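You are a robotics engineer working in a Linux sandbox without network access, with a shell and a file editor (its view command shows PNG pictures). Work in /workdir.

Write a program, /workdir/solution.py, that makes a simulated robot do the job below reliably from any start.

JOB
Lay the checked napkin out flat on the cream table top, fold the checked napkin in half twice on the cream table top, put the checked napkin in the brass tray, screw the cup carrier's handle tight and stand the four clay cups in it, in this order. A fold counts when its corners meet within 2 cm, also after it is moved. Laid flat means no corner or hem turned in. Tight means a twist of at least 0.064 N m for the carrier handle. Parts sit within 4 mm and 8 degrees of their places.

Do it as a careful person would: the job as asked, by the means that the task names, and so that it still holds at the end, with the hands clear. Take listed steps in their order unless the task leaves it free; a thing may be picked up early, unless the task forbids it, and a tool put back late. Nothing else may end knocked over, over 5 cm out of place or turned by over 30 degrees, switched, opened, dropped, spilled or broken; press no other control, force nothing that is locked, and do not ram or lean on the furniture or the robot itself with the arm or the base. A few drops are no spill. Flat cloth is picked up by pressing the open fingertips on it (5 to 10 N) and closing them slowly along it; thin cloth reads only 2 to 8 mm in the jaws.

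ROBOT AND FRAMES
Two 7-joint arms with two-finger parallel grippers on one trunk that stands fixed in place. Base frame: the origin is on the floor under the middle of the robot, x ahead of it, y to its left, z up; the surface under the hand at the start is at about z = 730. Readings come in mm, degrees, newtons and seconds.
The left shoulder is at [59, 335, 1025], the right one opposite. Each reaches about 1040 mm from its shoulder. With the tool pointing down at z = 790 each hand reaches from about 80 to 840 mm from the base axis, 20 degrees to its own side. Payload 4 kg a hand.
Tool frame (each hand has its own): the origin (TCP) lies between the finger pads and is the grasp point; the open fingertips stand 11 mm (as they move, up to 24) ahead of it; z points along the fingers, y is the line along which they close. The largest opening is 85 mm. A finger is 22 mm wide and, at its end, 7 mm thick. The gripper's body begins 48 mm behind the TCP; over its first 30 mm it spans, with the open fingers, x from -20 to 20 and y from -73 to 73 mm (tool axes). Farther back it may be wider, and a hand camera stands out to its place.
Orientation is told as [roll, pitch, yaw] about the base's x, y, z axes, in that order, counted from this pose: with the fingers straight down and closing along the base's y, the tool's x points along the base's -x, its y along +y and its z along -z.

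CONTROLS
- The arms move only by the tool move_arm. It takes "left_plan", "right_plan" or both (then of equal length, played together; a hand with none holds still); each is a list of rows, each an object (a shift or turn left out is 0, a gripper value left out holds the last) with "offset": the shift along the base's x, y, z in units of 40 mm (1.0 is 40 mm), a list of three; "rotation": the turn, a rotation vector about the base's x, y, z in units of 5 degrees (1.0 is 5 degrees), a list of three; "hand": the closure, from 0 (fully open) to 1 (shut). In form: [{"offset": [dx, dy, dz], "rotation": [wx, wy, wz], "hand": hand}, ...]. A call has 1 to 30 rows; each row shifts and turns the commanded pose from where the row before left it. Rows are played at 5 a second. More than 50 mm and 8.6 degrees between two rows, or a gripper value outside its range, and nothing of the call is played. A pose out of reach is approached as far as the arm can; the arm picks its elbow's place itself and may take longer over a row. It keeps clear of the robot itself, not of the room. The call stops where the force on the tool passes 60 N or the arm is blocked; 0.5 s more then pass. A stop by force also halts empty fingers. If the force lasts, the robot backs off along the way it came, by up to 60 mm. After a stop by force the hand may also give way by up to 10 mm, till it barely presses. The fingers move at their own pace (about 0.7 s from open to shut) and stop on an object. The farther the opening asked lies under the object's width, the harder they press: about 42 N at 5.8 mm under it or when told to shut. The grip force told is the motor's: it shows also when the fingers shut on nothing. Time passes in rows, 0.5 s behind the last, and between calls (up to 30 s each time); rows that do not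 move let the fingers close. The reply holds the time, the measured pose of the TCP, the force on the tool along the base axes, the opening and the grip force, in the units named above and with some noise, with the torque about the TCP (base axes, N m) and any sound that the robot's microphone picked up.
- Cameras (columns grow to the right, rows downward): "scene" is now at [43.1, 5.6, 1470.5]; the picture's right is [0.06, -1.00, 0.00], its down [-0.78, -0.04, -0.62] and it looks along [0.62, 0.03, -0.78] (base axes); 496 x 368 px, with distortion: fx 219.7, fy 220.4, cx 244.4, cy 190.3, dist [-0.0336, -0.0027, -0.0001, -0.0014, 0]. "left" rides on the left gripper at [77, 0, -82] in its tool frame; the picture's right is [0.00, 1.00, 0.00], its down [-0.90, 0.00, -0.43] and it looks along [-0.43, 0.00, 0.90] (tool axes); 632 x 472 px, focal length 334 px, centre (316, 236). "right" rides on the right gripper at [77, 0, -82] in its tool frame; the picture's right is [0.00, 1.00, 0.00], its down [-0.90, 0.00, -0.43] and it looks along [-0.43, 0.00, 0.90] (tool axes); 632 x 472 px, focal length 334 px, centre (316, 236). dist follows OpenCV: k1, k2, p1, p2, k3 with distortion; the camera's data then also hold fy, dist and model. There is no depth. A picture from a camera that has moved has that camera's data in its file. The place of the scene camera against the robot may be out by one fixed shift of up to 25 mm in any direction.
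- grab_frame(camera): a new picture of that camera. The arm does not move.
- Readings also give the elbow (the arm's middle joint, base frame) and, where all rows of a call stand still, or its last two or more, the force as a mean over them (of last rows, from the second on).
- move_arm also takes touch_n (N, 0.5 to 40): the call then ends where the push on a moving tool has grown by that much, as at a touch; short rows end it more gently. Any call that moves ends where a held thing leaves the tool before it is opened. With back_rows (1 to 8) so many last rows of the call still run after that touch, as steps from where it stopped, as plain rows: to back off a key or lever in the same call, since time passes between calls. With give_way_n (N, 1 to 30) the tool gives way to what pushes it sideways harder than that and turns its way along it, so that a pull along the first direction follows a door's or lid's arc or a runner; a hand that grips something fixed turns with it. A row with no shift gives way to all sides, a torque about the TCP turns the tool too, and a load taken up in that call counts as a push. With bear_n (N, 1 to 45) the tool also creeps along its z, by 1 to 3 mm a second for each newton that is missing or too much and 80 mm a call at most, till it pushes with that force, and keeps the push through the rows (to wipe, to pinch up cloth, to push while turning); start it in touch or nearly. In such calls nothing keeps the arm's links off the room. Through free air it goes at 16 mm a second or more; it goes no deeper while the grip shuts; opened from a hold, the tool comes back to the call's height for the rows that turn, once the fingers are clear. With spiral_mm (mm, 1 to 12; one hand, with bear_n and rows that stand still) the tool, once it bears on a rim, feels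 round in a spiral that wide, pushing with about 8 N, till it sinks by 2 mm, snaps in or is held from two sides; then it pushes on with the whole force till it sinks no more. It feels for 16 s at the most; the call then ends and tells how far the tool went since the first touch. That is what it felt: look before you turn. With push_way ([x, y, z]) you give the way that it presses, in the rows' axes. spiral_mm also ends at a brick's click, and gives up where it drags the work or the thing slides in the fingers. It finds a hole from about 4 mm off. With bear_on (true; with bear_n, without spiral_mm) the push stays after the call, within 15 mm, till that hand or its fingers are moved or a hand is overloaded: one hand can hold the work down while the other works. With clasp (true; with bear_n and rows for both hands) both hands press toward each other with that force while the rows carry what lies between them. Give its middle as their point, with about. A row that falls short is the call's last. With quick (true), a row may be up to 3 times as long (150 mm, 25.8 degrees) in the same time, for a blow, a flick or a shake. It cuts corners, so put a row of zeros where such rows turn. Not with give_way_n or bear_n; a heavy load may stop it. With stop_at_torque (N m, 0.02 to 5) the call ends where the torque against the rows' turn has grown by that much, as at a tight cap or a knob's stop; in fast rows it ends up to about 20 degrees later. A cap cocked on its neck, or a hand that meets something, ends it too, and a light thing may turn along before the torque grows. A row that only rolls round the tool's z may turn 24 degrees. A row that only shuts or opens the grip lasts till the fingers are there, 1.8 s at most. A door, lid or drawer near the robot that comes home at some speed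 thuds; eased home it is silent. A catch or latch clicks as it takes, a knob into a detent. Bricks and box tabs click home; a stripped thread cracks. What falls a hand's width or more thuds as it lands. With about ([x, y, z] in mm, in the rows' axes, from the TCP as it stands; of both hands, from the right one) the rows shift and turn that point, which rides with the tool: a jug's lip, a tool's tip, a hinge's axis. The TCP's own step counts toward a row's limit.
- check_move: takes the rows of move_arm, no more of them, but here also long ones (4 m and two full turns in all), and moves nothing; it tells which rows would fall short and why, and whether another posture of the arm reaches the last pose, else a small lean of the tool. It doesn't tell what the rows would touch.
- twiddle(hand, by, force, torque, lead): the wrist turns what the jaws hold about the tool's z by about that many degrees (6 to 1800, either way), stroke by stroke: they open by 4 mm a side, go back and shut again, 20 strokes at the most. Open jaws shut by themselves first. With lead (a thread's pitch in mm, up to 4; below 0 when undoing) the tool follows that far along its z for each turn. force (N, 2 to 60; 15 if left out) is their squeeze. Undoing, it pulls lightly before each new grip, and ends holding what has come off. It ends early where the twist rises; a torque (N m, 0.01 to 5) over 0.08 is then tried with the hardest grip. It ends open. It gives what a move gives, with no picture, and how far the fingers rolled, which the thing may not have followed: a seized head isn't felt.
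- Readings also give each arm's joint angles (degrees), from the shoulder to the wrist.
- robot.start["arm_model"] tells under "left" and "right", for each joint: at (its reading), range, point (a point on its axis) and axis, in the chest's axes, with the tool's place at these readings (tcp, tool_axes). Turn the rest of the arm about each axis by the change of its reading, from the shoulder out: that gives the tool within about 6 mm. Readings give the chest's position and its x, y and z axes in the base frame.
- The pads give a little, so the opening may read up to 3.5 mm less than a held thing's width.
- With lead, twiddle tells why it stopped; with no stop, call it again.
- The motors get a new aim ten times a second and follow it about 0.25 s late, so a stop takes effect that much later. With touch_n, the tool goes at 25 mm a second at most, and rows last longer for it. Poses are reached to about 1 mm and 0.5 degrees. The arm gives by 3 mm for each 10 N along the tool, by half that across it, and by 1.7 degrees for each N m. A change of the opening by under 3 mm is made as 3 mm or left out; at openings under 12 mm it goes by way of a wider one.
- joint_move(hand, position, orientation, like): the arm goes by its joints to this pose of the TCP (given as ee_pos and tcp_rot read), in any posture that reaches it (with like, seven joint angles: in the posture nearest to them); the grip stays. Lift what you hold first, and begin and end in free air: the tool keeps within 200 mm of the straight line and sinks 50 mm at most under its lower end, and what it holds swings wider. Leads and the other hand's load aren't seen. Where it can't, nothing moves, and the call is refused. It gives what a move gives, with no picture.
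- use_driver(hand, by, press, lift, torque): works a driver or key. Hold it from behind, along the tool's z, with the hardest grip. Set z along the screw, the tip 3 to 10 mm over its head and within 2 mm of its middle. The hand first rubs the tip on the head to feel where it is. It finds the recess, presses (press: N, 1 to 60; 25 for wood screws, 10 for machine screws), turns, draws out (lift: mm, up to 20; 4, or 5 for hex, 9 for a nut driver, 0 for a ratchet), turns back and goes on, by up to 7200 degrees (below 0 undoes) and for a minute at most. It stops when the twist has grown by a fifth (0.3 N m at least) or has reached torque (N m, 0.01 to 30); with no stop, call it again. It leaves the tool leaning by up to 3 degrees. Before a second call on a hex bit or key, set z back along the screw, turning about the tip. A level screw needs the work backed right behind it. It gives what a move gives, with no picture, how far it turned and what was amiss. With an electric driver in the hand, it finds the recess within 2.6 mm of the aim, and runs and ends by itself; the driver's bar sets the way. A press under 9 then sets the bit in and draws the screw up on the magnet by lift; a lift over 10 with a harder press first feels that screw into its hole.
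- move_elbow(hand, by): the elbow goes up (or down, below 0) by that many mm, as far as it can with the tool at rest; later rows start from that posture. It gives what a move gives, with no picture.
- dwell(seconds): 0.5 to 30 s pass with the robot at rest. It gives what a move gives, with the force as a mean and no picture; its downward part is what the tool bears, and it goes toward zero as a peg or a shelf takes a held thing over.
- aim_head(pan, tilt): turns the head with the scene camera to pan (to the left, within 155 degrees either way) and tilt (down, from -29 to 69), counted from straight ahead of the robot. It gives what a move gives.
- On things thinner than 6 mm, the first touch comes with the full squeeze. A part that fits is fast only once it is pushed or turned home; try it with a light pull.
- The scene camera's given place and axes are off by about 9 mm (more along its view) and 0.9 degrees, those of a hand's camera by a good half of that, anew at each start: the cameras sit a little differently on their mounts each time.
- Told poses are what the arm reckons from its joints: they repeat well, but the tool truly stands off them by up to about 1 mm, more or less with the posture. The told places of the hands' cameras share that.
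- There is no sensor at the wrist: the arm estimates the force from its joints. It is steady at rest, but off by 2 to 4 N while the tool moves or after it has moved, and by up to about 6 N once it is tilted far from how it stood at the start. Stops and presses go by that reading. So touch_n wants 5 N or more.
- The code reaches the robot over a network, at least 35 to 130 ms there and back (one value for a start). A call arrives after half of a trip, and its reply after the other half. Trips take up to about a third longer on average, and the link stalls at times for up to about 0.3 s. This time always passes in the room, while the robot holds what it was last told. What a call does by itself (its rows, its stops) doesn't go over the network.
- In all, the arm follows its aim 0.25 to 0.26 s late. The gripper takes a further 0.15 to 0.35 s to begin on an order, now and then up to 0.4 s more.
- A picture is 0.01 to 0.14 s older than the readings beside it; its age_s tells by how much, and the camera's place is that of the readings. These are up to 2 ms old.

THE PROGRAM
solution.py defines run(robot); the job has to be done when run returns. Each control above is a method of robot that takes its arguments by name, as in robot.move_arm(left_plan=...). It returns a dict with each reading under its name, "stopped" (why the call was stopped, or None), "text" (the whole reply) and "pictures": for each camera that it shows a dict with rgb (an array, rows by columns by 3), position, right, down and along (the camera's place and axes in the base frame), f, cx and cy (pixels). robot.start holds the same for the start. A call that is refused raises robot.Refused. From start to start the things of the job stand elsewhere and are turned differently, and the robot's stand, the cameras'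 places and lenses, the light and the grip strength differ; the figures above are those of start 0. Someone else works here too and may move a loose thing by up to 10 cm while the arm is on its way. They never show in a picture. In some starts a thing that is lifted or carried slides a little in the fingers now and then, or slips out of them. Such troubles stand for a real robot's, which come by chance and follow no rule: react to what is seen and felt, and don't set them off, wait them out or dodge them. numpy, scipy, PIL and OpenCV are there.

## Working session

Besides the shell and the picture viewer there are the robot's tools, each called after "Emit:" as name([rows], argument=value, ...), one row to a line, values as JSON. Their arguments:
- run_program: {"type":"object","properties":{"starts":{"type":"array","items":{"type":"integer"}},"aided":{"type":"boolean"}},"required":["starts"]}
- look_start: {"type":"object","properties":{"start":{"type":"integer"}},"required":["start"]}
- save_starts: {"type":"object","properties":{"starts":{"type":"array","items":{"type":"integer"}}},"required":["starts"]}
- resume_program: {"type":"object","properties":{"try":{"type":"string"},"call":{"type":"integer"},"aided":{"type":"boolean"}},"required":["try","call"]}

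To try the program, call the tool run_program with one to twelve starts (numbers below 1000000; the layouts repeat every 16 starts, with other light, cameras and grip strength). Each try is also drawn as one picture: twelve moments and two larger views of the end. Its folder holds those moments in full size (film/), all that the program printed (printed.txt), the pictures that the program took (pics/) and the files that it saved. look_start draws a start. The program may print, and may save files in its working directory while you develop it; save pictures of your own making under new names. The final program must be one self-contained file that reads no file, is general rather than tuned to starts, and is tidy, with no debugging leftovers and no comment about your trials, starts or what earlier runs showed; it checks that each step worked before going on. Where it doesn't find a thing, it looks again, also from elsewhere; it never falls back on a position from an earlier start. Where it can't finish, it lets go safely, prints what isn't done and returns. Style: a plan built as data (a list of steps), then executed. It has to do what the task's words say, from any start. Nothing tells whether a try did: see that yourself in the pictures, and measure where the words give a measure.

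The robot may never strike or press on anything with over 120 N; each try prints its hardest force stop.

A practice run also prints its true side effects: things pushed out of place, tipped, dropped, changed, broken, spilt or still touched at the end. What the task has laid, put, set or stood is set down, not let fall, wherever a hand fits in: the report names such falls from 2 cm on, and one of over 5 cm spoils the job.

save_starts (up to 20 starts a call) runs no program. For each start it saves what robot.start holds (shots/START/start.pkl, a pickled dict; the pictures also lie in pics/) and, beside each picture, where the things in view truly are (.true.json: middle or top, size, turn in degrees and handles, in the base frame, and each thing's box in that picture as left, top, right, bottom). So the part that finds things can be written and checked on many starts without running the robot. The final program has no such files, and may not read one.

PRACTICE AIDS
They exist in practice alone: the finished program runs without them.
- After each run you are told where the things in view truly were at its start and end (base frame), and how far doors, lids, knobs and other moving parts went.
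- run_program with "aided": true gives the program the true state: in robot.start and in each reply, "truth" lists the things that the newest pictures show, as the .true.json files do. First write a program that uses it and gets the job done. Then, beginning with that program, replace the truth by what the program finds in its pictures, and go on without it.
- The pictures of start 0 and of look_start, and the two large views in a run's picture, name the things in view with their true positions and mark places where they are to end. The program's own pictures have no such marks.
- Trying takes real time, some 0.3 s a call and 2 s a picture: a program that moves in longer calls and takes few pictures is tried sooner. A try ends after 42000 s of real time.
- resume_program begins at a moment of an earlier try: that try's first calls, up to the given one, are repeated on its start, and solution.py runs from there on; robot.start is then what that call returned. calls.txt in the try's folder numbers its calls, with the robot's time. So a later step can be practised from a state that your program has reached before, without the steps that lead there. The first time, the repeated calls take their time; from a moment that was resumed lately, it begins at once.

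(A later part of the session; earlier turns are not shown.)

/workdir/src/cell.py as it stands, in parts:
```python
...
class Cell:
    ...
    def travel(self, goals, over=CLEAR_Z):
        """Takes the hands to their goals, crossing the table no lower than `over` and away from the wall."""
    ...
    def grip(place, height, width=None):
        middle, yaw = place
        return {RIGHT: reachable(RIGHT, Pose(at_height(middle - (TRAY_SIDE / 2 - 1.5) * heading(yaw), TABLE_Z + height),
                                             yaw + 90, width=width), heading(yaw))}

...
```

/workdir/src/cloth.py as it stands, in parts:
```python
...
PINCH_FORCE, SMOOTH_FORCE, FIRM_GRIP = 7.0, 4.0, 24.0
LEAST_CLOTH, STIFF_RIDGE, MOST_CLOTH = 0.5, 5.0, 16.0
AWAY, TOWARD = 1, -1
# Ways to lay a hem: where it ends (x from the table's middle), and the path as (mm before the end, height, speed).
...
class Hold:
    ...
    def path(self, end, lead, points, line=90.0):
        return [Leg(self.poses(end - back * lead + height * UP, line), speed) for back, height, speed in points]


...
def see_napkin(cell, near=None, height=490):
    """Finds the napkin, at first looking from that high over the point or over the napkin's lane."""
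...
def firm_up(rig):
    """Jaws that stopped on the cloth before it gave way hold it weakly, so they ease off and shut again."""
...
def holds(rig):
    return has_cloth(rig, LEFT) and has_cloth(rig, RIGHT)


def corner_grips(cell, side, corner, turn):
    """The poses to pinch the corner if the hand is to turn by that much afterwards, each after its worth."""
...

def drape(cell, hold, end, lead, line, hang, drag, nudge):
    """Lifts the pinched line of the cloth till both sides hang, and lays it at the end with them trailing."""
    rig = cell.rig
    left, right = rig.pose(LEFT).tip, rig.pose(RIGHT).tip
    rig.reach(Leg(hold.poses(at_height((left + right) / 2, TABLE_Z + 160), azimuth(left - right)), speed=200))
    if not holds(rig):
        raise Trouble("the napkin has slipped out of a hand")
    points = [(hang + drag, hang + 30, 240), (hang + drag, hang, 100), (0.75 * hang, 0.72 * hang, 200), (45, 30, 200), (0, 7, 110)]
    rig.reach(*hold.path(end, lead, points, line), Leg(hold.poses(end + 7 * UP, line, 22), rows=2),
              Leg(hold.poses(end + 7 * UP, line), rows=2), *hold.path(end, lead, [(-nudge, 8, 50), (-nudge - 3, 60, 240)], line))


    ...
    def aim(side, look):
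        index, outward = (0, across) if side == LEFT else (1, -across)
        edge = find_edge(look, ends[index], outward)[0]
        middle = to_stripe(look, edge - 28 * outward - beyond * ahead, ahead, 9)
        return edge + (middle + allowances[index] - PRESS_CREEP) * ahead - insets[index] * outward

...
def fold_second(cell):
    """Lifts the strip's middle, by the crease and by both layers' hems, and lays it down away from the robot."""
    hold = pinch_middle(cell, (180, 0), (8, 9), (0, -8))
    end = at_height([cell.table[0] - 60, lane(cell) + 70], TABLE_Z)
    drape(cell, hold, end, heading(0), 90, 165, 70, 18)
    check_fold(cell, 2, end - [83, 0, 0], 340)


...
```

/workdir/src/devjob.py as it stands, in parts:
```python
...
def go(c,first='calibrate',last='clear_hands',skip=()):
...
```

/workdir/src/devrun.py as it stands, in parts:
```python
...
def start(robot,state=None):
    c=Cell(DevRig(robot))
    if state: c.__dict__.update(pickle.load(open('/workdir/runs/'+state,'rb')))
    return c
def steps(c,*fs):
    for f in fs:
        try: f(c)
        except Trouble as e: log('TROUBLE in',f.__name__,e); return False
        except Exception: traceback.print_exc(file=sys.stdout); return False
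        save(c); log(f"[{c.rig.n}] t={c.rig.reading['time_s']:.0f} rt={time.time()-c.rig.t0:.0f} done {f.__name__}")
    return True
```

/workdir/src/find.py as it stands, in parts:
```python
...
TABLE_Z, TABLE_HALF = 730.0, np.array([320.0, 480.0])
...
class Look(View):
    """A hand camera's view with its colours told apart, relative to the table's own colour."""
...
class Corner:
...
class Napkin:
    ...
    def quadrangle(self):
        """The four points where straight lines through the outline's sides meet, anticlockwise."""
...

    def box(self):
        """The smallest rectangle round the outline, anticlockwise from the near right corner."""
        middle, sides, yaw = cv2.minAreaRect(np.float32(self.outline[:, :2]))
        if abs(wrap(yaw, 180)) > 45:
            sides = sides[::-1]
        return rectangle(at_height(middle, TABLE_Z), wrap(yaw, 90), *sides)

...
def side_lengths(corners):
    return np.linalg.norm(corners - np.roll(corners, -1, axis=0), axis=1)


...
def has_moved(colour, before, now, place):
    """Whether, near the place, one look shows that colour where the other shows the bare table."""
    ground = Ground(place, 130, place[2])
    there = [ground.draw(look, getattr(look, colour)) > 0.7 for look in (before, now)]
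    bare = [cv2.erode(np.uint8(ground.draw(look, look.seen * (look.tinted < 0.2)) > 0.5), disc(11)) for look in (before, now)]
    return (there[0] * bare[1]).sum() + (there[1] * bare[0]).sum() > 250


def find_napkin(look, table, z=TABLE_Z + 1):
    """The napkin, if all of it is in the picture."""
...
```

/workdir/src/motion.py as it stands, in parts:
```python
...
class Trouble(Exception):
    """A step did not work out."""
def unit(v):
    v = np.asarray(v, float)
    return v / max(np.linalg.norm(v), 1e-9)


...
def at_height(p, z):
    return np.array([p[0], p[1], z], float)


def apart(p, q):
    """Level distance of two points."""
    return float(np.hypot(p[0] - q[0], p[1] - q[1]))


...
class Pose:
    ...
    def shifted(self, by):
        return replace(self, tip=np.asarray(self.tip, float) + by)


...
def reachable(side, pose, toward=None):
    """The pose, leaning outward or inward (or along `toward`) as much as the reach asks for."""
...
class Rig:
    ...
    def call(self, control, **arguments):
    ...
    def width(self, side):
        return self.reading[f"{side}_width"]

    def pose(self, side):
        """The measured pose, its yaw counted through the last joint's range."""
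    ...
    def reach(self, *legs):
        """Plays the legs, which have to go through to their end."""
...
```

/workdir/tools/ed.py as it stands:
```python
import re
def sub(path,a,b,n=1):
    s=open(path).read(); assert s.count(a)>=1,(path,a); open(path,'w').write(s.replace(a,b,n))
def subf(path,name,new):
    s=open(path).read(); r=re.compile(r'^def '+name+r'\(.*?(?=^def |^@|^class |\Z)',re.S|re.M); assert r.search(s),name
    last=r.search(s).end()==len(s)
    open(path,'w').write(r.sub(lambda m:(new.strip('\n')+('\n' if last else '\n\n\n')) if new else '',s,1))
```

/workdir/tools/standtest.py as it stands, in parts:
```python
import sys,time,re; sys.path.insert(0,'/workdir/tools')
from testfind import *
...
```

```bash
cd /workdir; cat > tools/shear.py <<'E'
import sys,glob,pickle,numpy as np
sys.path.insert(0,'/workdir/src')
from find import *
class R: pass
def load(f,st):
    s=pickle.load(open(f,'rb')); r=R(); r.start=s['reading']; rig=Rig(r); cam=s['cam']
    return Look(s['pic'],st['mounts'][cam],rig.pose(cam),rig.width(cam),st['tints'].get(cam)),s
for a in sys.argv[1:]:
    run,_,ns=a.partition(':'); d=glob.glob(f'/workdir/runs/{run}*')[0]; st=pickle.load(open(d+'/state.pkl','rb'))
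    for n in ns.split(','):
        look,s=load(glob.glob(f'{d}/shots/{int(n):03d}_*')[0],st)
        nap=find_napkin(look,st['table'],732); q=nap.quadrangle()
        k=np.array([t for t in s['truth'] if 'napkin' in t['name']][0]['own_corners']); k=k[[np.argmin(np.linalg.norm(k-p,axis=1)) for p in q]]
        tips=np.array([nap.outline[np.argmax(nap.outline@unit(p-q.mean(0)))] for p in q])
        f=lambda c:f"{apart(c[0],c[2]):.0f}/{apart(c[1],c[3]):.0f} s{(apart(c[0],c[2])-apart(c[1],c[3]))*.707:.1f}"
        print(a.split(':')[0],n,'true',f(k),'| quad',f(q),'| tips',f(tips),'sides',np.round(side_lengths(k)).astype(int),'z',(k[:,2]-730).astype(int))
E
python3 tools/shear.py 027_start4:37,47 028_start5:37,47 041_start16:36,46 046_start1:46,56 046_start9:36,78 047_start1:40 057_start130:39,51,142,154 057_start139:39,48,69 2>&1 | tail -30; cat src/cell.py src/job.py
```

```text
027_start4 37 true 475/457 s12.5 | quad 459/456 s2.4 | tips 460/447 s8.9 sides [326 332 333 328] z [11  1  9  2]
027_start4 47 true 474/461 s9.1 | quad 465/461 s2.9 | tips 461/451 s7.4 sides [323 329 332 338] z [6 1 9 2]
028_start5 37 true 470/451 s13.0 | quad 462/449 s9.5 | tips 460/445 s10.9 sides [325 323 326 329] z [9 1 6 7]
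028_start5 47 true 470/466 s3.0 | quad 463/459 s2.6 | tips 464/461 s2.4 sides [331 328 329 336] z [6 3 9 8]
041_start16 36 true 470/448 s15.5 | quad 464/447 s12.5 | tips 459/437 s15.3 sides [323 328 327 321] z [4 2 7 1]
041_start16 46 true 473/460 s8.9 | quad 467/454 s9.1 | tips 463/450 s9.5 sides [331 327 330 330] z [ 4  2 10  1]
046_start1 46 true 456/464 s-5.8 | quad 455/453 s1.8 | tips 450/458 s-5.6 sides [322 331 316 331] z [11  1  3  8]
046_start1 56 true 468/449 s13.4 | quad 461/458 s2.1 | tips 458/446 s8.3 sides [326 310 333 329] z [ 1 15  1  3]
046_start9 36 true 475/445 s21.0 | quad 462/451 s7.6 | tips 459/442 s12.0 sides [323 333 326 319] z [10  1  6 12]
046_start9 78 true 431/472 s-29.0 | quad 455/461 s-4.4 | tips 436/460 s-17.5 sides [303 325 331 320] z [24 10  1  4]
047_start1 40 true 473/455 s12.5 | quad 464/450 s10.0 | tips 464/445 s13.7 sides [325 331 332 324] z [2 3 6 2]
057_start130 39 true 475/453 s15.9 | quad 464/447 s12.1 | tips 464/442 s15.8 sides [324 326 335 328] z [5 1 6 2]
057_start130 51 true 476/461 s11.1 | quad 467/454 s9.3 | tips 466/450 s11.0 sides [330 328 330 337] z [3 1 7 1]
057_start130 142 true 470/463 s4.5 | quad 458/462 s-2.6 | tips 459/455 s2.8 sides [330 323 330 336] z [5 5 8 1]
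057_start130 154 true 470/464 s4.0 | quad 458/461 s-1.9 | tips 457/454 s1.8 sides [329 325 329 337] z [5 3 9 1]
057_start139 39 true 468/454 s10.0 | quad 462/449 s9.0 | tips 464/445 s13.6 sides [323 329 325 327] z [9 1 9 2]
057_start139 48 true 468/455 s9.0 | quad 462/453 s6.2 | tips 463/447 s11.7 sides [323 329 326 328] z [9 1 9 2]
057_start139 69 true 469/456 s9.1 | quad 464/451 s9.4 | tips 461/447 s9.9 sides [324 330 325 329] z [9 1 7 2]
from find import *

# --- The table and what stands on it ---
CLEAR_Z = 915.0                             # fingertips this high pass over everything
WALL_ROOM = 150.0                           # this far from the wall at the table's left edge, a hand turns freely
BACK_ZONE = np.array([95.0, -10.0])         # a leaflet leans back behind this point (from the table's middle)
BACK_SLOPE = 54.0
GLANCES = np.array([[0, 0, 0], [-60, 50, 30], [40, -70, 50], [-40, -110, 20], [30, 120, 40]], float)


def column(foot, radius, height):
    """Points on an upright cylinder."""
    return (foot + radius * circle(24) + np.linspace(0, height, 9)[:, None, None] * UP).reshape(-1, 3)


def rim(middle, yaw, side, height):
    """Points on the upper edges and the lower corners of a square thing."""
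    corners = rectangle(at_height(middle, TABLE_Z + height), yaw, side, side)
    return np.vstack([np.linspace(corners, np.roll(corners, 1, axis=0), 25).reshape(-1, 3), corners - height * UP])


class Cell:
    """What is known of the table, and the ways to find out more and to move over it."""

    def __init__(self, rig):
        self.rig = rig
        self.mounts, self.tints = {}, {}
        self.table = self.tray = self.tray_home = self.carrier = self.handle = self.napkin = None
        self.cups = []
        self.folds, self.folded_away = 0, False
        self.last_look = None

    def at(self, x, y, height=0.0):
        """A point counted from the table's middle."""
        return self.table + [x, y, height]

    def wall(self):
        return self.table[1] + TABLE_HALF[1]

    def look(self, side):
        picture = self.rig.call("grab_frame", camera=side)["pictures"][side]
        self.last_look = Look(picture, self.mounts[side], self.rig.pose(side), self.rig.width(side), self.tints.get(side))
        self.tints[side] = self.last_look.table_tint
        return self.last_look

    def search(self, what, finder, side, target, height, others=None):
        """Looks down on the target, then from elsewhere, till the finder finds its thing."""
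        for glance in GLANCES:
            spot = at_height(target + glance, target[2])
            spot[1] = min(spot[1], self.wall() - 105) if side == LEFT else spot[1]
            self.travel({side: looking(side, spot, height + glance[2]), **(others or {})})
            found = finder(self.look(side))
            if found is not None:
                return found
        raise Trouble(f"{what} cannot be found")

    def resting(self, side):
        """Where a hand waits, out of the other's way and view."""
        return reachable(side, Pose(self.at(-170, 260 if side == LEFT else -300, 290), 180, width=OPEN))

    def travel(self, goals, over=CLEAR_Z):
        """Takes the hands to their goals, crossing the table no lower than `over` and away from the wall."""
        def raised(poses, limit=np.inf):
            tips = {side: np.clip(pose.tip, [-np.inf, -np.inf, over], [np.inf, limit, np.inf]) for side, pose in poses.items()}
            return Leg({side: pose if (tips[side] == pose.tip).all() else reachable(side, pose.but(tip=tips[side]))
                        for side, pose in poses.items()}, rows=0)

        now = {side: self.rig.pose(side) for side in goals}
        turning = LEFT in goals and abs(wrap(goals[LEFT].yaw - now[LEFT].yaw)) > 15
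        limit = self.wall() - WALL_ROOM if turning else np.inf
        self.rig.reach(raised(now), raised(now, limit), raised(goals, limit), raised(goals), Leg(goals))

    def things(self, but=None):
        """The points of each thing that stands about, but for the one at `but`."""
        upright = [(cup, CUP_RADIUS, CUP_HEIGHT) for cup in self.cups] + [(self.handle, HANDLE_RADIUS, HANDLE_HEIGHT)]
        return [rim(*self.carrier, 2 * CARRIER_HALF, CARRIER_TOP), rim(*self.tray, TRAY_SIDE, TRAY_RIM)] + [
            column(*thing) for thing in upright if thing[0] is not None and (but is None or apart(thing[0], but) > 20)]

    def clearance(self, pose, width, but=None):
        """How near the hand comes to the wall, the leaflet, the things and, behind its fingers, the table."""
        blocks = hand_corners(pose, width) - self.table
        x, y, z = blocks.reshape(-1, 3).T
        slope = np.radians(BACK_SLOPE)
        leaflet = np.maximum(BACK_ZONE[1] - y, z * np.cos(slope) - (x - BACK_ZONE[0]) * np.sin(slope))
        return min(hand_distance(pose, width, np.vstack(self.things(but))), leaflet.min(),
                   TABLE_HALF[1] - y.max(), blocks[2:, :, 2].min())

    def note_standing(self, look):
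        """Takes over what the look shows of the carrier, its handle and the cups; True if all are known."""
        self.carrier = find_carrier(look, self.table) or self.carrier
        handle = find_handle(look, self.table)
        self.handle = self.handle if handle is None else handle
        self.note_cups(look, find_cups(look, self.table))
        return True if self.carrier and self.handle is not None and len(self.cups) == 4 else None

    def note_cups(self, look, cups):
        """Keeps the cups known before, unless the look shows that they are gone."""
        self.cups = (cups + [old for old in self.cups if all(apart(old, cup) > 45 for cup in cups)
                             and not shows_table(look, old + CUP_HEIGHT * UP, CUP_RADIUS - 8)])[:4]


def calibrate(cell):
    """Finds how the hand cameras sit on their mounts."""
    rig = cell.rig
    for side in (LEFT, RIGHT):
        mount = find_mount(rig.robot.start["pictures"][side], rig.pose(side))
        cell.mounts[side] = np.zeros(6) if mount is None else mount


def survey(cell):
    """Finds the table and the things that stand on it."""
    right, left = np.array([470.0, -280.0, TABLE_Z]), np.array([560.0, 300.0, TABLE_Z])
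    for side, target in ((LEFT, left), (RIGHT, right)):
        if cell.rig.swing(side, looking(side, target, 470)):
            raise Trouble(f"the {side} arm was stopped on its way to look")
    cell.table = cell.search("the table", find_table, RIGHT, right, 470)
    cell.search("the carrier with its handle and cups", cell.note_standing, LEFT, cell.at(-60, 270), 500,
                {RIGHT: looking(RIGHT, cell.at(-70, -250), 470)})


def slide_tray(cell, near, goal):
    """Takes the tray, which is near that point, by its near rim and slides it to the goal (middle and yaw)."""
    def grip(place, height, width=None):
        middle, yaw = place
        return {RIGHT: reachable(RIGHT, Pose(at_height(middle - (TRAY_SIDE / 2 - 1.5) * heading(yaw), TABLE_Z + height),
                                             yaw + 90, width=width), heading(yaw))}

    rig = cell.rig
    cell.tray = cell.search("the tray", lambda look: find_tray(look, cell.table), RIGHT, near, 470)
    before, (place, yaw) = cell.last_look, goal(cell.tray)
    if apart(cell.tray[0], place) < 12 and abs(cell.tray[1] - yaw) < 4:
        return
    cell.travel(grip(cell.tray, 70, 36))
    if has_moved("brass", before, cell.look(RIGHT), grip(cell.tray, TRAY_RIM)[RIGHT].tip):
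        raise Trouble("the tray has been moved")
    rig.reach(Leg(grip(cell.tray, 10), speed=150), Leg(grip(cell.tray, 10, SHUT)))
    if not 1 < rig.width(RIGHT) < 8:
        raise Trouble("the tray's rim is not in the jaws")
    rig.reach(Leg(grip((place, yaw), 10), speed=160), Leg(grip((place, yaw), 10)), Leg(grip((place, yaw), 10, 30)),
              Leg(grip((place, yaw), 70)))
    cell.tray = (place, yaw)


def park_tray(cell):
    """Makes room for the napkin."""
    def back_corner(tray):
        cell.tray_home = cell.tray_home or tray
        return cell.at(184, -345), 0.0

    slide_tray(cell, cell.tray[0] if cell.tray else cell.at(-70, -250), back_corner)


def return_tray(cell):
    slide_tray(cell, cell.tray[0], lambda tray: cell.tray_home)
from carrier import *
from cloth import *

# --- The job ---


def let_go(cell):
    """Sets down what is still held, opens the hands and lifts them off the table."""
    rig = cell.rig
    if cell.table is None:
        return
    for side in (LEFT, RIGHT):
        with suppress(Trouble):
            if has_cloth(rig, side) and not cell.folded_away:
                put_down(cell, side)
            pose = rig.pose(side)
            if rig.reading[f"{side}_grasp_force"] > 3 and rig.width(side) > MOST_CLOTH:
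                rig.move(Leg({side: pose.but(tip=at_height(pose.tip, TABLE_Z))}, speed=25), touch_n=5)
    with suppress(Trouble):
        free = {side: rig.pose(side).but(width=min(max(rig.width(side) + 12, 28), OPEN)) for side in (LEFT, RIGHT)}
        rig.move(Leg(free), Leg(free, rows=3), Leg({side: reachable(side, pose.but(
            tip=at_height(pose.tip, max(pose.tip[2], CLEAR_Z + 50)))) for side, pose in free.items()}))
    for side in (LEFT, RIGHT):
        if abs(rig.reading[f"{side}_joint angles"][2]) > 50 or rig.reading[f"{side}_joint angles"][5] < 0:
            with suppress(Trouble):
                rig.swing(side, cell.resting(side))


def clear_hands(cell):
    cell.travel({side: cell.resting(side) for side in (LEFT, RIGHT)})


@dataclass(frozen=True)
class Step:
    """The action raises Trouble unless it finds its aim reached. After that, `resume` tells
    with which action to go on; without one, the same action is tried again."""
    aim: str
    action: callable
    tries: int = 4
    resume: callable = None


PLAN = [
    Step("find how the hand cameras sit", calibrate),
    Step("find the table and the things on it", survey),
    Step("make room for the napkin", park_tray),
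    Step("lay the napkin out flat", lay_flat, 3),
    Step("fold the napkin in half", fold_first, 4, napkin_needs),
    Step("fold the napkin in half again", fold_second, 4, napkin_needs),
    Step("draw the tray up", fetch_tray),
    Step("put the napkin in the tray", put_in_tray, 4, napkin_needs),
    Step("slide the tray back to its place", return_tray),
    Step("make room round the carrier", draw_carrier),
    Step("stand the handle on the carrier's stud", set_handle, 6),
    Step("screw the handle tight", tighten, 4, lambda cell: set_handle),
    Step("stand the four cups in the carrier", stand_cups, 10),
    Step("take the hands clear", clear_hands),
]


def execute(cell, plan):
    actions = [step.action for step in plan]
    failures, index, resume = [0] * len(plan), 0, None
    while index < len(plan):
        try:
            index, resume = actions.index(resume(cell)) if resume else index, None
            plan[index].action(cell)
            index += 1
        except (Trouble, ValueError, cv2.error) as trouble:
            print(f"Could not {plan[index].aim}: {trouble}.")
            let_go(cell)
            failures[index] += 1
            resume = plan[index].resume
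            if failures[index] == plan[index].tries:
                print("Not done: " + "; ".join(step.aim for step in plan[index:-1]) + ".")
                return
    print("The job is done.")


def run(robot):
    execute(Cell(Rig(robot)), PLAN)
```

```bash
cd /workdir; cat > /tmp/e.py <<'E'
import sys; sys.path.insert(0,'/workdir/tools')
from ed import *
subf('src/cloth.py','pinch','''def press_on(cell, poses, force, height=3.0, aim=None):
    """Presses these hands' fingertips on the napkin, if it still lies where it was seen last. If there is
    an aim, each hand first looks from close by, and aim(side, look) tells where its fingertips go."""
    def over(mm):
        return {side: pose.but(tip=at_height(pose.tip, TABLE_Z + mm)) for side, pose in poses.items()}

    rig, before = cell.rig, cell.last_look
    cell.travel({side: reachable(side, pose) for side, pose in over(60).items()})
    for side in (RIGHT, LEFT) if aim else (RIGHT,):
        if has_moved("red", before, cell.look(side), over(1)[side].tip):
            raise Trouble("the napkin has been moved")
        if aim:
            poses = {**poses, side: poses[side].but(tip=aim(side, cell.last_look))}
    rig.reach(Leg(over(20), speed=140), Leg(over(height), speed=140))
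    rig.call("move_arm", bear_n=force, **{f"{side}_plan": [{}] * 4 for side in poses})
    return poses


def pinch(cell, poses, height=3.0, aim=None):
    poses = press_on(cell, poses, PINCH_FORCE, height, aim)
    cell.rig.call("move_arm", **{f"{side}_plan": [{"hand": 1.0}] for side in poses})
    firm_up(cell.rig)
    if not holds(cell.rig):
        raise Trouble("the napkin is not in both hands")
    return poses
''')
sub('src/cloth.py','def drape(cell','''def square_up(cell):
    """Strokes the corners of the napkin's shorter diagonal outward, till both diagonals are alike."""
    rig = cell.rig
    for _ in range(3):
        corners = cell.napkin.four_corners()
        diagonals = [apart(corners[index].tip, corners[index + 2].tip) for index in (0, 1)]
        if np.ptp(diagonals) < 6:
            return
        ends = dict(zip((RIGHT, LEFT), corners[np.argmin(diagonals)::2]))
        grips = {side: corner_grips(cell, side, corner, 0) for side, corner in ends.items()}
        press_on(cell, {side: max(grips[side], key=lambda grip: grip[0])[1].shifted(12 * ends[side].inward)
                        for side in ends}, SMOOTH_FORCE)
        rig.call("move_arm", bear_n=SMOOTH_FORCE, **{
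            f"{side}_plan": [{"offset": (-STROKE_SHARE * np.ptp(diagonals) * corner.inward / 40).tolist()}, {}]
            for side, corner in ends.items()})
        rig.reach(Leg({side: rig.pose(side).shifted(50 * UP) for side in ends}))
        see_napkin(cell)


def drape(cell''')
sub('src/cloth.py','AWAY, TOWARD = 1, -1','STROKE_SHARE = 0.35     # of the diagonals\' difference, for each hand\nAWAY, TOWARD = 1, -1')
sub('src/find.py','    def box(self):','''    def four_corners(self):
        """Where the outline reaches farthest toward each corner of its quadrangle."""
        ways = [unit(corner - self.middle) for corner in self.quadrangle()]
        return [Corner(self.outline[np.argmax(self.outline @ way)], -way, 90.0, 1.0) for way in ways]

    def box(self):''')
sub('src/devjob.py','''    if t:
        k=np.array''','''    if n.spread>.85: q=[x.tip for x in n.four_corners()]; o+=f" tips {apart(q[0],q[2]):.0f}/{apart(q[1],q[3]):.0f}"
    if t:
        k=np.array''')
E
python3 /tmp/e.py; cat > solution.py <<'E'
import sys; sys.path.insert(0,'/workdir/src')
from devjob import *
def run(robot):
    c=start(robot,'047_start1/states/040.pkl'); c.napkin=find_napkin(c.look(RIGHT),c.table,732)
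    steps(c,square_up,fold_first)
E
python3 -c "
import sys; sys.path.insert(0,'src'); import devjob"
```

```text
(no output)
```

Emit:
resume_program(try="047_start1", call=40, aided=true)

```text
start 1: the program ran to its end; ended at 160 s after 37 calls; force stops 0; side effects: none; picture: runs/066_start1/film.png
truly, at the start (base frame, mm): checked napkin middle [676.0, -50.0, 746.0], its own corners [[720.0, 58.0, 738.0], [650.0, -24.0, 730.0], [648.0, -169.0, 757.0], [760.0, -65.0, 732.0]], 19% lying open; cream table top top [670.0, 10.0, 730.0], turned -90.0 degrees; tea tray top [555.0, -289.0, 734.0], turned -81.0 degrees; cup carrier middle [465.0, 384.0, 753.0], turned 96.0 degrees; clay tea cup middle [615.0, 265.0, 762.0], turned -154.0 degrees; clay tea cup middle [611.0, 405.0, 762.0], turned 141.0 degrees; clay tea cup middle [710.0, 442.0, 762.0], turned -91.0 degrees; clay tea cup middle [715.0, 275.0, 762.0], turned -89.0 degrees; carrier handle middle [674.0, 161.0, 793.0], turned -57.0 degrees; brass tray middle [555.0, -289.0, 741.0], turned -81.0 degrees
truly, at the end (base frame, mm): checked napkin middle [545.0, -71.0, 733.0], its own corners [[714.0, -144.0, 736.0], [710.0, -160.0, 733.0], [375.0, -155.0, 734.0], [380.0, -142.0, 737.0]], 50% lying open; cream table top top [670.0, 10.0, 730.0], turned -90.0 degrees; tea tray top [854.0, -335.0, 734.0], turned -90.0 degrees; cup carrier middle [465.0, 384.0, 753.0], turned 96.0 degrees; clay tea cup middle [615.0, 265.0, 762.0], turned -154.0 degrees; clay tea cup middle [611.0, 405.0, 762.0], turned 141.0 degrees; clay tea cup middle [710.0, 442.0, 762.0], turned -91.0 degrees; clay tea cup middle [715.0, 275.0, 762.0], turned -89.0 degrees; carrier handle middle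 [674.0, 161.0, 793.0], turned -57.0 degrees; carrier leaflet middle [863.0, 215.0, 863.0], turned -88.0 degrees
[9] nap 0.96 s[327,331,325,323] b[0,5,1,0] tips 465/455 | 0.97 diag 474/464 [[33,62,5],[-300,45,3],[-291,-284,2],[38,-273,3]]
[17] nap 0.96 s[327,331,326,324] b[0,4,1,0] tips 465/457 | 0.97 diag 474/465 [[34,61,5],[-300,46,3],[-291,-284,2],[38,-274,3]]
[25] nap 0.96 s[328,331,327,323] b[1,4,1,0] tips 464/457 | 0.97 diag 473/467 [[35,60,5],[-299,46,3],[-290,-284,2],[40,-275,3]]
[25] t=131 rt=84 done square_up
   aim l[6.7,2.9] at[0.3,-0.4,2.0] r[6.1,0.1] at[2.0,0.8,1.4]
   pinch l[-132,40] y271 l0  r[-126,-268] y271 l0  43.5:1.9,8,8/1.9,34,9 45.2:1.9,34,0/1.9,34,9
[37] nap 0.49 s[335,170,331,161] b[2,6,2,2] | top-bot far[1,0][4,16,3] near[2,3][5,13,3] len 335/334
[37] t=160 rt=219 done fold_first
```

```bash
cd /workdir; tail -3 runs/066_start1/calls.txt | cut -c1-150; sed -i 's/(180, 0), (8, 9), (0, -8))/(180, 0), (8, 9), (0, -0.5))/' src/cloth.py; cat > solution.py <<'E'
import sys; sys.path.insert(0,'/workdir/src')
from devjob import *
def run(robot):
    cloth.STIFF_RIDGE=9
    c=start(robot,'066_start1/states/037.pkl'); c.napkin=find_napkin(c.look(RIGHT),c.table,732)
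    steps(c,fold_second)
E
```

```text
75 156.4 s move_arm
76 159.5 s move_arm
77 159.6 s grab_frame
```

Emit:
resume_program(try="066_start1", call=77, aided=true)

```text
start 1: the program ran to its end; ended at 185 s after 12 calls; force stops 0; side effects: none; picture: runs/067_start1/film.png
truly, at the start (base frame, mm): checked napkin middle [676.0, -50.0, 746.0], its own corners [[720.0, 58.0, 738.0], [650.0, -24.0, 730.0], [648.0, -169.0, 757.0], [760.0, -65.0, 732.0]], 19% lying open; cream table top top [670.0, 10.0, 730.0], turned -90.0 degrees; tea tray top [555.0, -289.0, 734.0], turned -81.0 degrees; cup carrier middle [465.0, 384.0, 753.0], turned 96.0 degrees; clay tea cup middle [615.0, 265.0, 762.0], turned -154.0 degrees; clay tea cup middle [611.0, 405.0, 762.0], turned 141.0 degrees; clay tea cup middle [710.0, 442.0, 762.0], turned -91.0 degrees; clay tea cup middle [715.0, 275.0, 762.0], turned -89.0 degrees; carrier handle middle [674.0, 161.0, 793.0], turned -57.0 degrees; brass tray middle [555.0, -289.0, 741.0], turned -81.0 degrees
truly, at the end (base frame, mm): checked napkin middle [542.0, -35.0, 734.0], its own corners [[466.0, -111.0, 731.0], [460.0, -119.0, 731.0], [459.0, -124.0, 736.0], [461.0, -107.0, 738.0]], 26% lying open; cream table top top [670.0, 10.0, 730.0], turned -90.0 degrees; tea tray top [854.0, -335.0, 734.0], turned -90.0 degrees; cup carrier middle [465.0, 384.0, 753.0], turned 96.0 degrees; clay tea cup middle [615.0, 265.0, 762.0], turned -154.0 degrees; clay tea cup middle [611.0, 405.0, 762.0], turned 141.0 degrees; clay tea cup middle [710.0, 442.0, 762.0], turned -91.0 degrees; clay tea cup middle [715.0, 275.0, 762.0], turned -89.0 degrees; carrier handle middle [674.0, 161.0, 793.0],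 turned -57.0 degrees; carrier leaflet middle [863.0, 215.0, 863.0], turned -88.0 degrees
   aim l[-1.4,-1.5] at[0.8,-0.4,2.5] r[-1.1,-1.6] at[2.0,1.8,2.0]
   pinch l[-125,-10] y270 l0  r[-124,-158] y90 l0  71.8:2.9,15,8/2.9,14,9 73.6:2.4,34,1/2.4,34,2
[12] nap 0.25 s[167,171,169,169] b[0,11,1,5] | GAP 17 [[0,4,4,1],[1,-2,-4,1],[2,-2,-9,6],[3,0,8,8]]
[12] t=185 rt=143 done fold_second
```

```bash
cd /workdir
for r in 041* 046* 047* 057*; do :; done; for r in runs/041* runs/046* runs/047* runs/057*; do echo $r; grep -E "nap|laid|Taking|pinch" $r/printed.txt | head -34 | cut -c1-150; done
```

```text
runs/041_start119
[14] nap 0.19 s[113,208,112,236] b[31,16,23,5] | 0.2
   pinch l[10,113] y226 l12 w2.3 f10 r[32,-98] y137 l0 w2.3 f6
   laid 1 328
[25] nap 0.53 s[228,397,236,240] b[57,24,4,52] | 0.54
   pinch l[32,65] y52 l0 w2.0 f32 r[-195,-114] y174 l0 w2.0 f4
Taking the napkin again: the napkin has slipped out of a hand.
[36] nap 0.26 s[98,215,295,189] b[42,1,21,13] | 0.27
   pinch l[-193,101] y294 l0 w2.0 f32 r[17,-3] y202 l0 w2.0 f32
   laid 1 327
[47] nap 0.39 s[212,446,219,195] b[11,25,35,79] | 0.4
   pinch l[-125,-69] y170 l12 w1.7 f8 r[31,-280] y307 l24 w2.3 f6
Taking the napkin again: [291.0, -185.0, 734.0] is out of the right hand's reach.
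[58] nap 0.22 s[187,178,220,104] b[8,8,5,27] | 0.22
   pinch l[-265,78] y138 l0 w2.3 f11 r[-20,-11] y6 l0 w2.6 f10
   laid 1 272
[69] nap 0.76 s[325,280,303,255] b[11,3,6,1] | 0.76
   pinch l[31,26] y45 l0 w2.3 f33 r[-261,2] y136 l0 w2.6 f5
Taking the napkin again: [291.0, -202.0, 734.0] is out of the right hand's reach.
[80] nap 0.23 s[251,160,179,125] b[9,28,60,12] | 0.23
   pinch l[-99,70] y234 l0 w2.3 f32 r[-205,-40] y183 l0 w2.6 f6
Taking the napkin again: the napkin has slipped out of a hand.
[91] nap 0.29 s[240,227,189,118] b[3,25,1,50] | 0.3
   pinch l[-241,-136] y143 l0 w2.3 f7 r[-131,-317] y231 l0 w2.6 f8
Taking the napkin again: [291.0, -184.0, 734.0] is out of the right hand's reach.
[102] nap 0.19 s[247,230,8,128] b[17,1,6,8] | top-bot far[3,0][203,-1,39] near[2,1][3,-51,16] len 27/207
Could not lay the napkin out flat: the napkin does not lie flat.
[105] nap 0.19 s[248,230,8,127] b[17,2,7,8] | top-bot far[3,0][203,-1,39] near[2,1][3,-51,16] len 27/207
   pinch l[7,4] y194 l0 w4.0 f12 r[-195,-54] y227 l0 w3.6 f8
   laid 1 218
[116] nap 0.37 s[36,228,436,299] b[8,5,6,31] | 0.39
   pinch l[-245,-259] y216 l0 w2.3 f32 r[-29,-254] y269 l0 w4.3 f8
Taking the napkin again: [291.0, -160.0, 734.0] is out of the right hand's reach.
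[127] nap 0.25 s[225,181,153,175] b[17,8,0,28] | 0.25
   pinch l[40,-20] y156 l0 w2.3 f32 r[-204,-33] y214 l0 w2.0 f12
runs/041_start16
[14] nap 0.17 s[107,191,102,230] b[27,2,19,8] | 0.18
   pinch l[30,69] y229 l24 w2.8 f6 r[25,-133] y65 l1 w2.5 f14
   laid 1 326
[25] nap 0.50 s[146,350,204,307] b[9,4,0,2] | 0.5
   pinch l[-132,-14] y145 l0 w1.6 f39 r[-71,-302] y241 l0 w2.8 f5
   laid -1 298
[36] nap 0.93 s[317,325,321,325] b[3,4,3,6] | 0.94 diag 470/448 [[23,64,7],[-303,36,1],[-292,-285,4],[30,-264,2]]
   pinch l[10,52] y225 l4 w1.6 f39 r[15,-247] y137 l0 w1.9 f4
   laid 1 294
[46] nap 0.95 s[323,326,321,332] b[5,2,1,5] | 0.96 diag 473/460 [[48,49,10],[-282,34,1],[-275,-296,4],[56,-278,2]]
   pinch l[-113,35] y271 l0 w7.1 f17 r[-107,-276] y271 l0 w6.8 f21
[56] nap 0.48 s[332,162,334,163] b[3,7,2,1] | top-bot far[1,0][8,9,7] near[2,3][6,7,4] len 330/332
   pinch l[-127,-11] y271 l0 w1.6 f39 r[-125,-149] y91 l0 w1.6 f38
[65] nap 0.33 s[222,158,191,231] b[59,2,3,15] | 0.33
Could not fold the napkin in half again: its edges do not meet.
[68] nap 0.33 s[220,160,193,223] b[57,7,5,15] | 0.33
Could not make room for the napkin: the tray cannot be found.
Could not make room for the napkin: the tray cannot be found.
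Could not make room for the napkin: the tray cannot be found.
Could not make room for the napkin: the tray cannot be found.
Not done: make room for the napkin; lay the napkin out flat; fold the napkin in half; fold the napkin in half again; draw the tray up; put the napkin 
runs/046_start1
[14] nap 0.19 s[98,211,94,200] b[16,17,2,9] | 0.2
   pinch l[35,36] y219 l0 w3.5 f8 r[47,-164] y149 l0 w2.9 f7
   laid 1 331
[25] nap 0.37 s[182,389,167,194] b[19,30,4,9] | 0.38
   pinch l[-111,-36] y158 l0 w1.3 f4 r[22,-300] y235 l24 w1.6 f34
Taking the napkin again: the arm was stopped: stopped in row 3 (left hand): the held thing left the tool; the commanded pose is now the measured one.
[35] nap 0.34 s[225,167,297,222] b[18,25,5,105] | 0.35
   pinch l[-43,-60] y30 l0 w2.4 f7 r[-222,-71] y131 l12 w1.6 f34
   laid -1 296
[46] nap 0.92 s[323,327,317,317] b[1,6,7,3] | 0.93 diag 464/456 [[-297,48,8],[-293,-283,11],[29,-282,1],[19,49,3]]
   pinch l[16,-267] y122 l29 w2.4 f7 r[-282,-271] y44 l0 w1.9 f34
   laid 1 295
[56] nap 0.94 s[324,320,322,332] b[5,5,3,7] | 0.96 diag 468/449 [[-279,-288,1],[46,-270,15],[55,40,1],[-278,41,3]]
   pinch l[-111,32] y270 l0 w2.9 f4 r[-111,-276] y270 l0 w5.1 f5
Could not fold the napkin in half: the arm was stopped: stopped in row 5 (right hand): the held thing left the tool; the commanded pose is now the mea
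[70] nap 0.25 s[293,111,206,139] b[13,1,28,22] | top-bot far[3,2][3,0,1] near[0,1][-3,12,5] len 138/136
   pinch l[2,-6] y168 l0 w3.5 f11 r[-231,-132] y235 l0 w2.9 f13
   laid 1 332
[81] nap 0.30 s[179,369,144,209] b[1,36,2,5] | top-bot far[1,0][1,-5,2] near[3,2][0,23,3] len 264/289
   pinch l[-78,31] y140 l0 w2.4 f6 r[32,-261] y276 l0 w1.9 f34
   laid -1 295
[91] nap 0.34 s[101,282,156,320] b[4,15,10,12] | top-bot far[1,0][-4,-6,3] near[3,2][14,12,16] len 260/276
   pinch l[-160,23] y49 l0 w4.0 f8 r[-243,-255] y99 l0 w2.4 f6
   laid 1 296
[102] nap 0.46 s[156,327,160,329] b[13,14,10,8] | top-bot far[1,0][33,-9,3] near[3,2][6,17,5] len 300/328
   pinch l[-83,35] y134 l0 w1.9 f33 r[-78,-262] y239 l0 w1.3 f34
   laid -1 296
[112] nap 0.54 s[223,319,294,334] b[13,14,167,2] | 0.55
   pinch l[-281,37] y135 l0 w2.9 f4 r[-278,-263] y227 l0 w2.9 f6
   laid -1 296
[122] nap 0.53 s[211,318,300,334] b[7,15,167,5] | 0.54
   pinch l[-275,32] y138 l0 w2.9 f4 r[-284,-266] y226 l0 w2.9 f7
   laid -1 296
[132] nap 0.51 s[203,324,295,331] b[10,15,163,4] | 0.52
runs/046_start9
[14] nap 0.16 s[79,231,98,196] b[4,1,20,2] | 0.17
   pinch l[13,55] y199 l0 w3.1 f6 r[-77,-112] y114 l0 w2.9 f10
   laid 1 195
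[25] nap 0.33 s[178,297,177,209] b[40,38,2,7] | 0.35
   pinch l[-140,-27] y137 l0 w2.3 f6 r[-11,-271] y266 l0 w2.1 f28
   laid -1 295
[36] nap 0.93 s[317,331,329,315] b[2,5,6,5] | 0.94 diag 475/445 [[34,63,6],[-291,37,12],[-292,-282,10],[31,-270,1]]
   pinch l[18,46] y226 l0 w2.1 f28 r[15,-257] y135 l0 w1.6 f0
Taking the napkin again: the napkin has slipped out of a hand.
[46] nap 0.30 s[243,238,84,209] b[12,0,2,20] | 0.31
   pinch l[-4,-17] y177 l0 w3.6 f6 r[-176,-151] y83 l0 w2.3 f6
   laid 1 329
[57] nap 0.36 s[180,342,206,171] b[13,1,1,21] | 0.38
   pinch l[30,62] y44 l0 w2.3 f28 r[-155,-69] y160 l0 w3.1 f6
   laid -1 220
[68] nap 0.82 s[329,331,291,280] b[52,9,11,5] | 0.83
   pinch l[-13,14] y234 l0 w2.3 f4 r[15,-284] y137 l0 w2.3 f3
   laid 1 296
[78] nap 0.93 s[320,321,323,331] b[17,2,3,4] | 0.95 diag 472/431 [[-278,58,4],[-247,-260,24],[55,-276,10],[53,49,1]]
Could not lay the napkin out flat: the napkin does not lie flat.
Not done: lay the napkin out flat; fold the napkin in half; fold the napkin in half again; draw the tray up; put the napkin in the tray; slide the tra
runs/047_start1
[14] nap 0.19 s[106,211,92,198] b[16,25,1,8] | 0.2
   pinch l[35,35] y218 l0  r[48,-164] y151 l0  48.3:3.5,8,6/4.5,10,8 51.2:2.9,34,3/1.9,34,2
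   laid 1 330 rt463
[27] nap 0.37 s[226,417,180,136] b[16,47,6,8] | 0.39
   pinch l[-108,-36] y160 l0  r[17,-298] y237 l12  81.2:1.9,8,7/1.6,35,8 83.0:1.6,34,1/1.6,34,8
   laid -1 300 rt737
[40] nap 0.94 s[324,327,322,319] b[1,7,2,1] | 0.95 diag 473/455 [[33,60,6],[-298,41,2],[-292,-283,2],[33,-271,3]]
   pinch l[-130,40] y270 l0  r[-130,-265] y270 l0  10.7:3.5,4,8/3.5,4,9 13.3:1.9,34,0/1.9,32,-0
[52] nap 0.48 s[338,161,329,161] b[9,3,4,4] | top-bot far[1,0][10,1,5] near[2,3][9,-4,5] len 333/334
   pinch l[-122,-14] y270 l0  r[-122,-151] y90 l0  39.6:3.2,6,9/6.7,19,6 41.4:2.4,34,3/6.7,19,6
[63] nap 0.29 s[195,168,177,196] b[29,4,0,15] | 0.3
Could not fold the napkin in half again: its edges do not meet.
Not done: fold the napkin in half again; draw the tray up.
runs/057_start130
[14] nap 0.18 s[114,192,101,222] b[26,7,19,6] | 0.18
   pinch l[-17,42] y192 l0  r[-106,-125] y110 l0  48.6:2.4,10,8/2.8,4,6 50.4:2.0,28,1/2.0,27,0
   laid 1 330 rt518
[27] nap 0.41 s[122,318,194,339] b[20,21,2,2] | 0.42
   pinch l[-117,-37] y161 l0  r[-8,-312] y251 l0  82.0:2.4,5,5/2.8,4,7 83.9:1.6,28,3/2.0,28,-1
   laid -1 295 rt829
[39] nap 0.93 s[314,323,326,324] b[0,3,5,3] | 0.94 diag 475/453 [[37,58,6],[-298,42,2],[-291,-286,5],[32,-268,1]]
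   pinch l[18,47] y227 l0  r[16,-252] y134 l12  13.9:2.4,6,8/1.6,28,6 16.2:2.0,28,2/1.6,28,6
   laid 1 296 rt1158
[51] nap 0.95 s[321,325,324,333] b[3,3,1,2] | 0.96 diag 476/461 [[50,52,7],[-280,40,1],[-274,-297,3],[55,-276,1]]
   pinch l[-114,35] y271 l0  r[-108,-274] y271 l0  41.3:1.6,28,8/1.6,28,7
[62] nap 0.48 s[332,159,332,164] b[3,1,1,0] | top-bot far[1,0][-3,-1,5] near[2,3][0,13,1] len 337/334
   pinch l[-123,-10] y270 l0  r[-125,-170] y90 l0  69.0:2.4,27,8/6.4,7,8
Could not fold the napkin in half again: the arm was stopped: stopped in row 4 (right hand): the held thing left the tool; the commanded pose is now t
[74] nap 0.16 s[111,153,170,185] b[24,10,17,9] | GAP 52 [[2,-8,17,1],[3,8,25,4],[1,13,-27,5],[0,-13,-16,12]]
[78] nap 0.16 s[111,151,168,184] b[23,10,16,9] | GAP 52 [[2,-8,17,1],[3,8,25,4],[1,13,-27,5],[0,-13,-16,12]]
   pinch l[9,-20] y199 l0  r[-170,-85] y211 l0  99.2:3.2,28,8/2.8,27,8
   laid 1 214 rt1913
[90] nap 0.19 s[255,240,151,16] b[3,35,1,1] | top-bot far[1,0][28,-3,10] near[2,3][-131,113,10] len 15/209
   pinch l[43,-20] y65 l0  r[-106,-109] y222 l12  30.7:2.4,28,7/2.4,5,7 32.7:2.4,27,7/2.0,28,0
   laid -1 214 rt2192
[103] nap 0.28 s[289,146,156,168] b[2,19,15,19] | 0.28
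   pinch l[-96,-5] y187 l0  r[-265,-210] y258 l0  64.3:6.4,12,9/2.4,28,8
   laid 1 330 rt2409
[115] nap 0.40 s[331,330,55,240] b[27,0,14,2] | 0.42
   pinch l[31,55] y49 l0  r[-188,-129] y193 l0  96.1:1.6,28,9/2.4,5,7 97.9:1.6,28,9/2.0,28,-1
   laid -1 297 rt2633
[128] nap 0.83 s[326,323,295,274] b[3,11,12,1] | 0.84
   pinch l[-22,46] y242 l0  r[17,-241] y149 l0  26.4:3.2,3,9/2.8,11,8 33.2:2.4,4,1/1.6,27,1 34.7:2.0,28,1/1.6,28,2
   laid 1 285 rt2993
[142] nap 0.95 s[326,316,323,336] b[2,1,2,6] | 0.96 diag 470/463 [[53,38,8],[-277,38,1],[-275,-298,5],[55,-285,5]]
   pinch l[36,24] y226 l0  r[39,-271] y162 l24  63.1:2.4,6,7/2.4,5,8 65.3:2.0,28,2/1.6,28,-0
   laid 1 295 rt3232
[154] nap 0.95 s[326,317,323,335] b[3,1,0,6] | 0.95 diag 470/464 [[54,43,9],[-275,47,1],[-277,-290,5],[52,-282,3]]
runs/057_start139
[14] nap 0.15 s[80,204,81,204] b[3,2,1,8] | 0.16
   pinch l[-54,36] y216 l0  r[-74,-144] y137 l0  47.7:3.2,6,8/3.2,5,7 49.4:2.4,29,0/2.0,29,2
   laid 1 330 rt539
[27] nap 0.44 s[106,379,221,286] b[13,13,15,2] | 0.45
   pinch l[-121,-31] y152 l0  r[-15,-310] y252 l0  80.9:2.0,3,6/2.4,4,8 83.3:1.5,30,-0/2.0,29,1
   laid -1 296 rt880
[39] nap 0.93 s[317,329,320,323] b[0,5,1,0] | 0.94 diag 468/454 [[32,58,9],[-293,50,2],[-295,-277,9],[28,-271,1]]
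   pinch l[21,46] y226 l0  r[14,-256] y134 l0  10.4:2.4,4,6/1.2,4,7 12.4:2.0,30,2/0.0,24,0
Taking the napkin again: the napkin is not in both hands.
[48] nap 0.93 s[314,327,322,329] b[2,3,0,3] | 0.94 diag 468/455 [[35,56,9],[-291,51,2],[-294,-277,9],[29,-273,1]]
   pinch l[-276,37] y135 l0  r[-279,-264] y223 l0  33.8:3.2,3,6/2.7,4,7 36.3:1.5,30,-0/2.0,30,-1
   laid -1 295 rt1360
[60] nap 0.93 s[316,334,318,325] b[2,3,5,2] | 0.94 diag 470/458 [[28,62,6],[-299,45,2],[-295,-279,10],[32,-271,1]]
   pinch l[16,48] y221 l0  r[17,-256] y137 l0  62.9:2.4,4,6/1.2,2,8 65.7:2.0,30,1/0.0,24,0
Taking the napkin again: the napkin is not in both hands.
[69] nap 0.94 s[316,330,321,328] b[2,4,3,1] | 0.95 diag 469/456 [[30,59,7],[-295,47,2],[-292,-282,9],[32,-271,1]]
   pinch l[18,46] y223 l0  r[18,-257] y137 l0  80.1:2.0,30,6/0.0,25,7
Taking the napkin again: the napkin is not in both hands.
[77] nap 0.93 s[319,327,316,330] b[2,4,1,2] | 0.93 diag 470/456 [[34,59,8],[-292,48,2],[-289,-282,9],[35,-270,1]]
Could not lay the napkin out flat: the napkin does not lie flat.
Not done: lay the napkin out flat; fold the napkin in half; fold the napkin in half again; draw the tray up; put the napkin in the tray; slide the tra
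```

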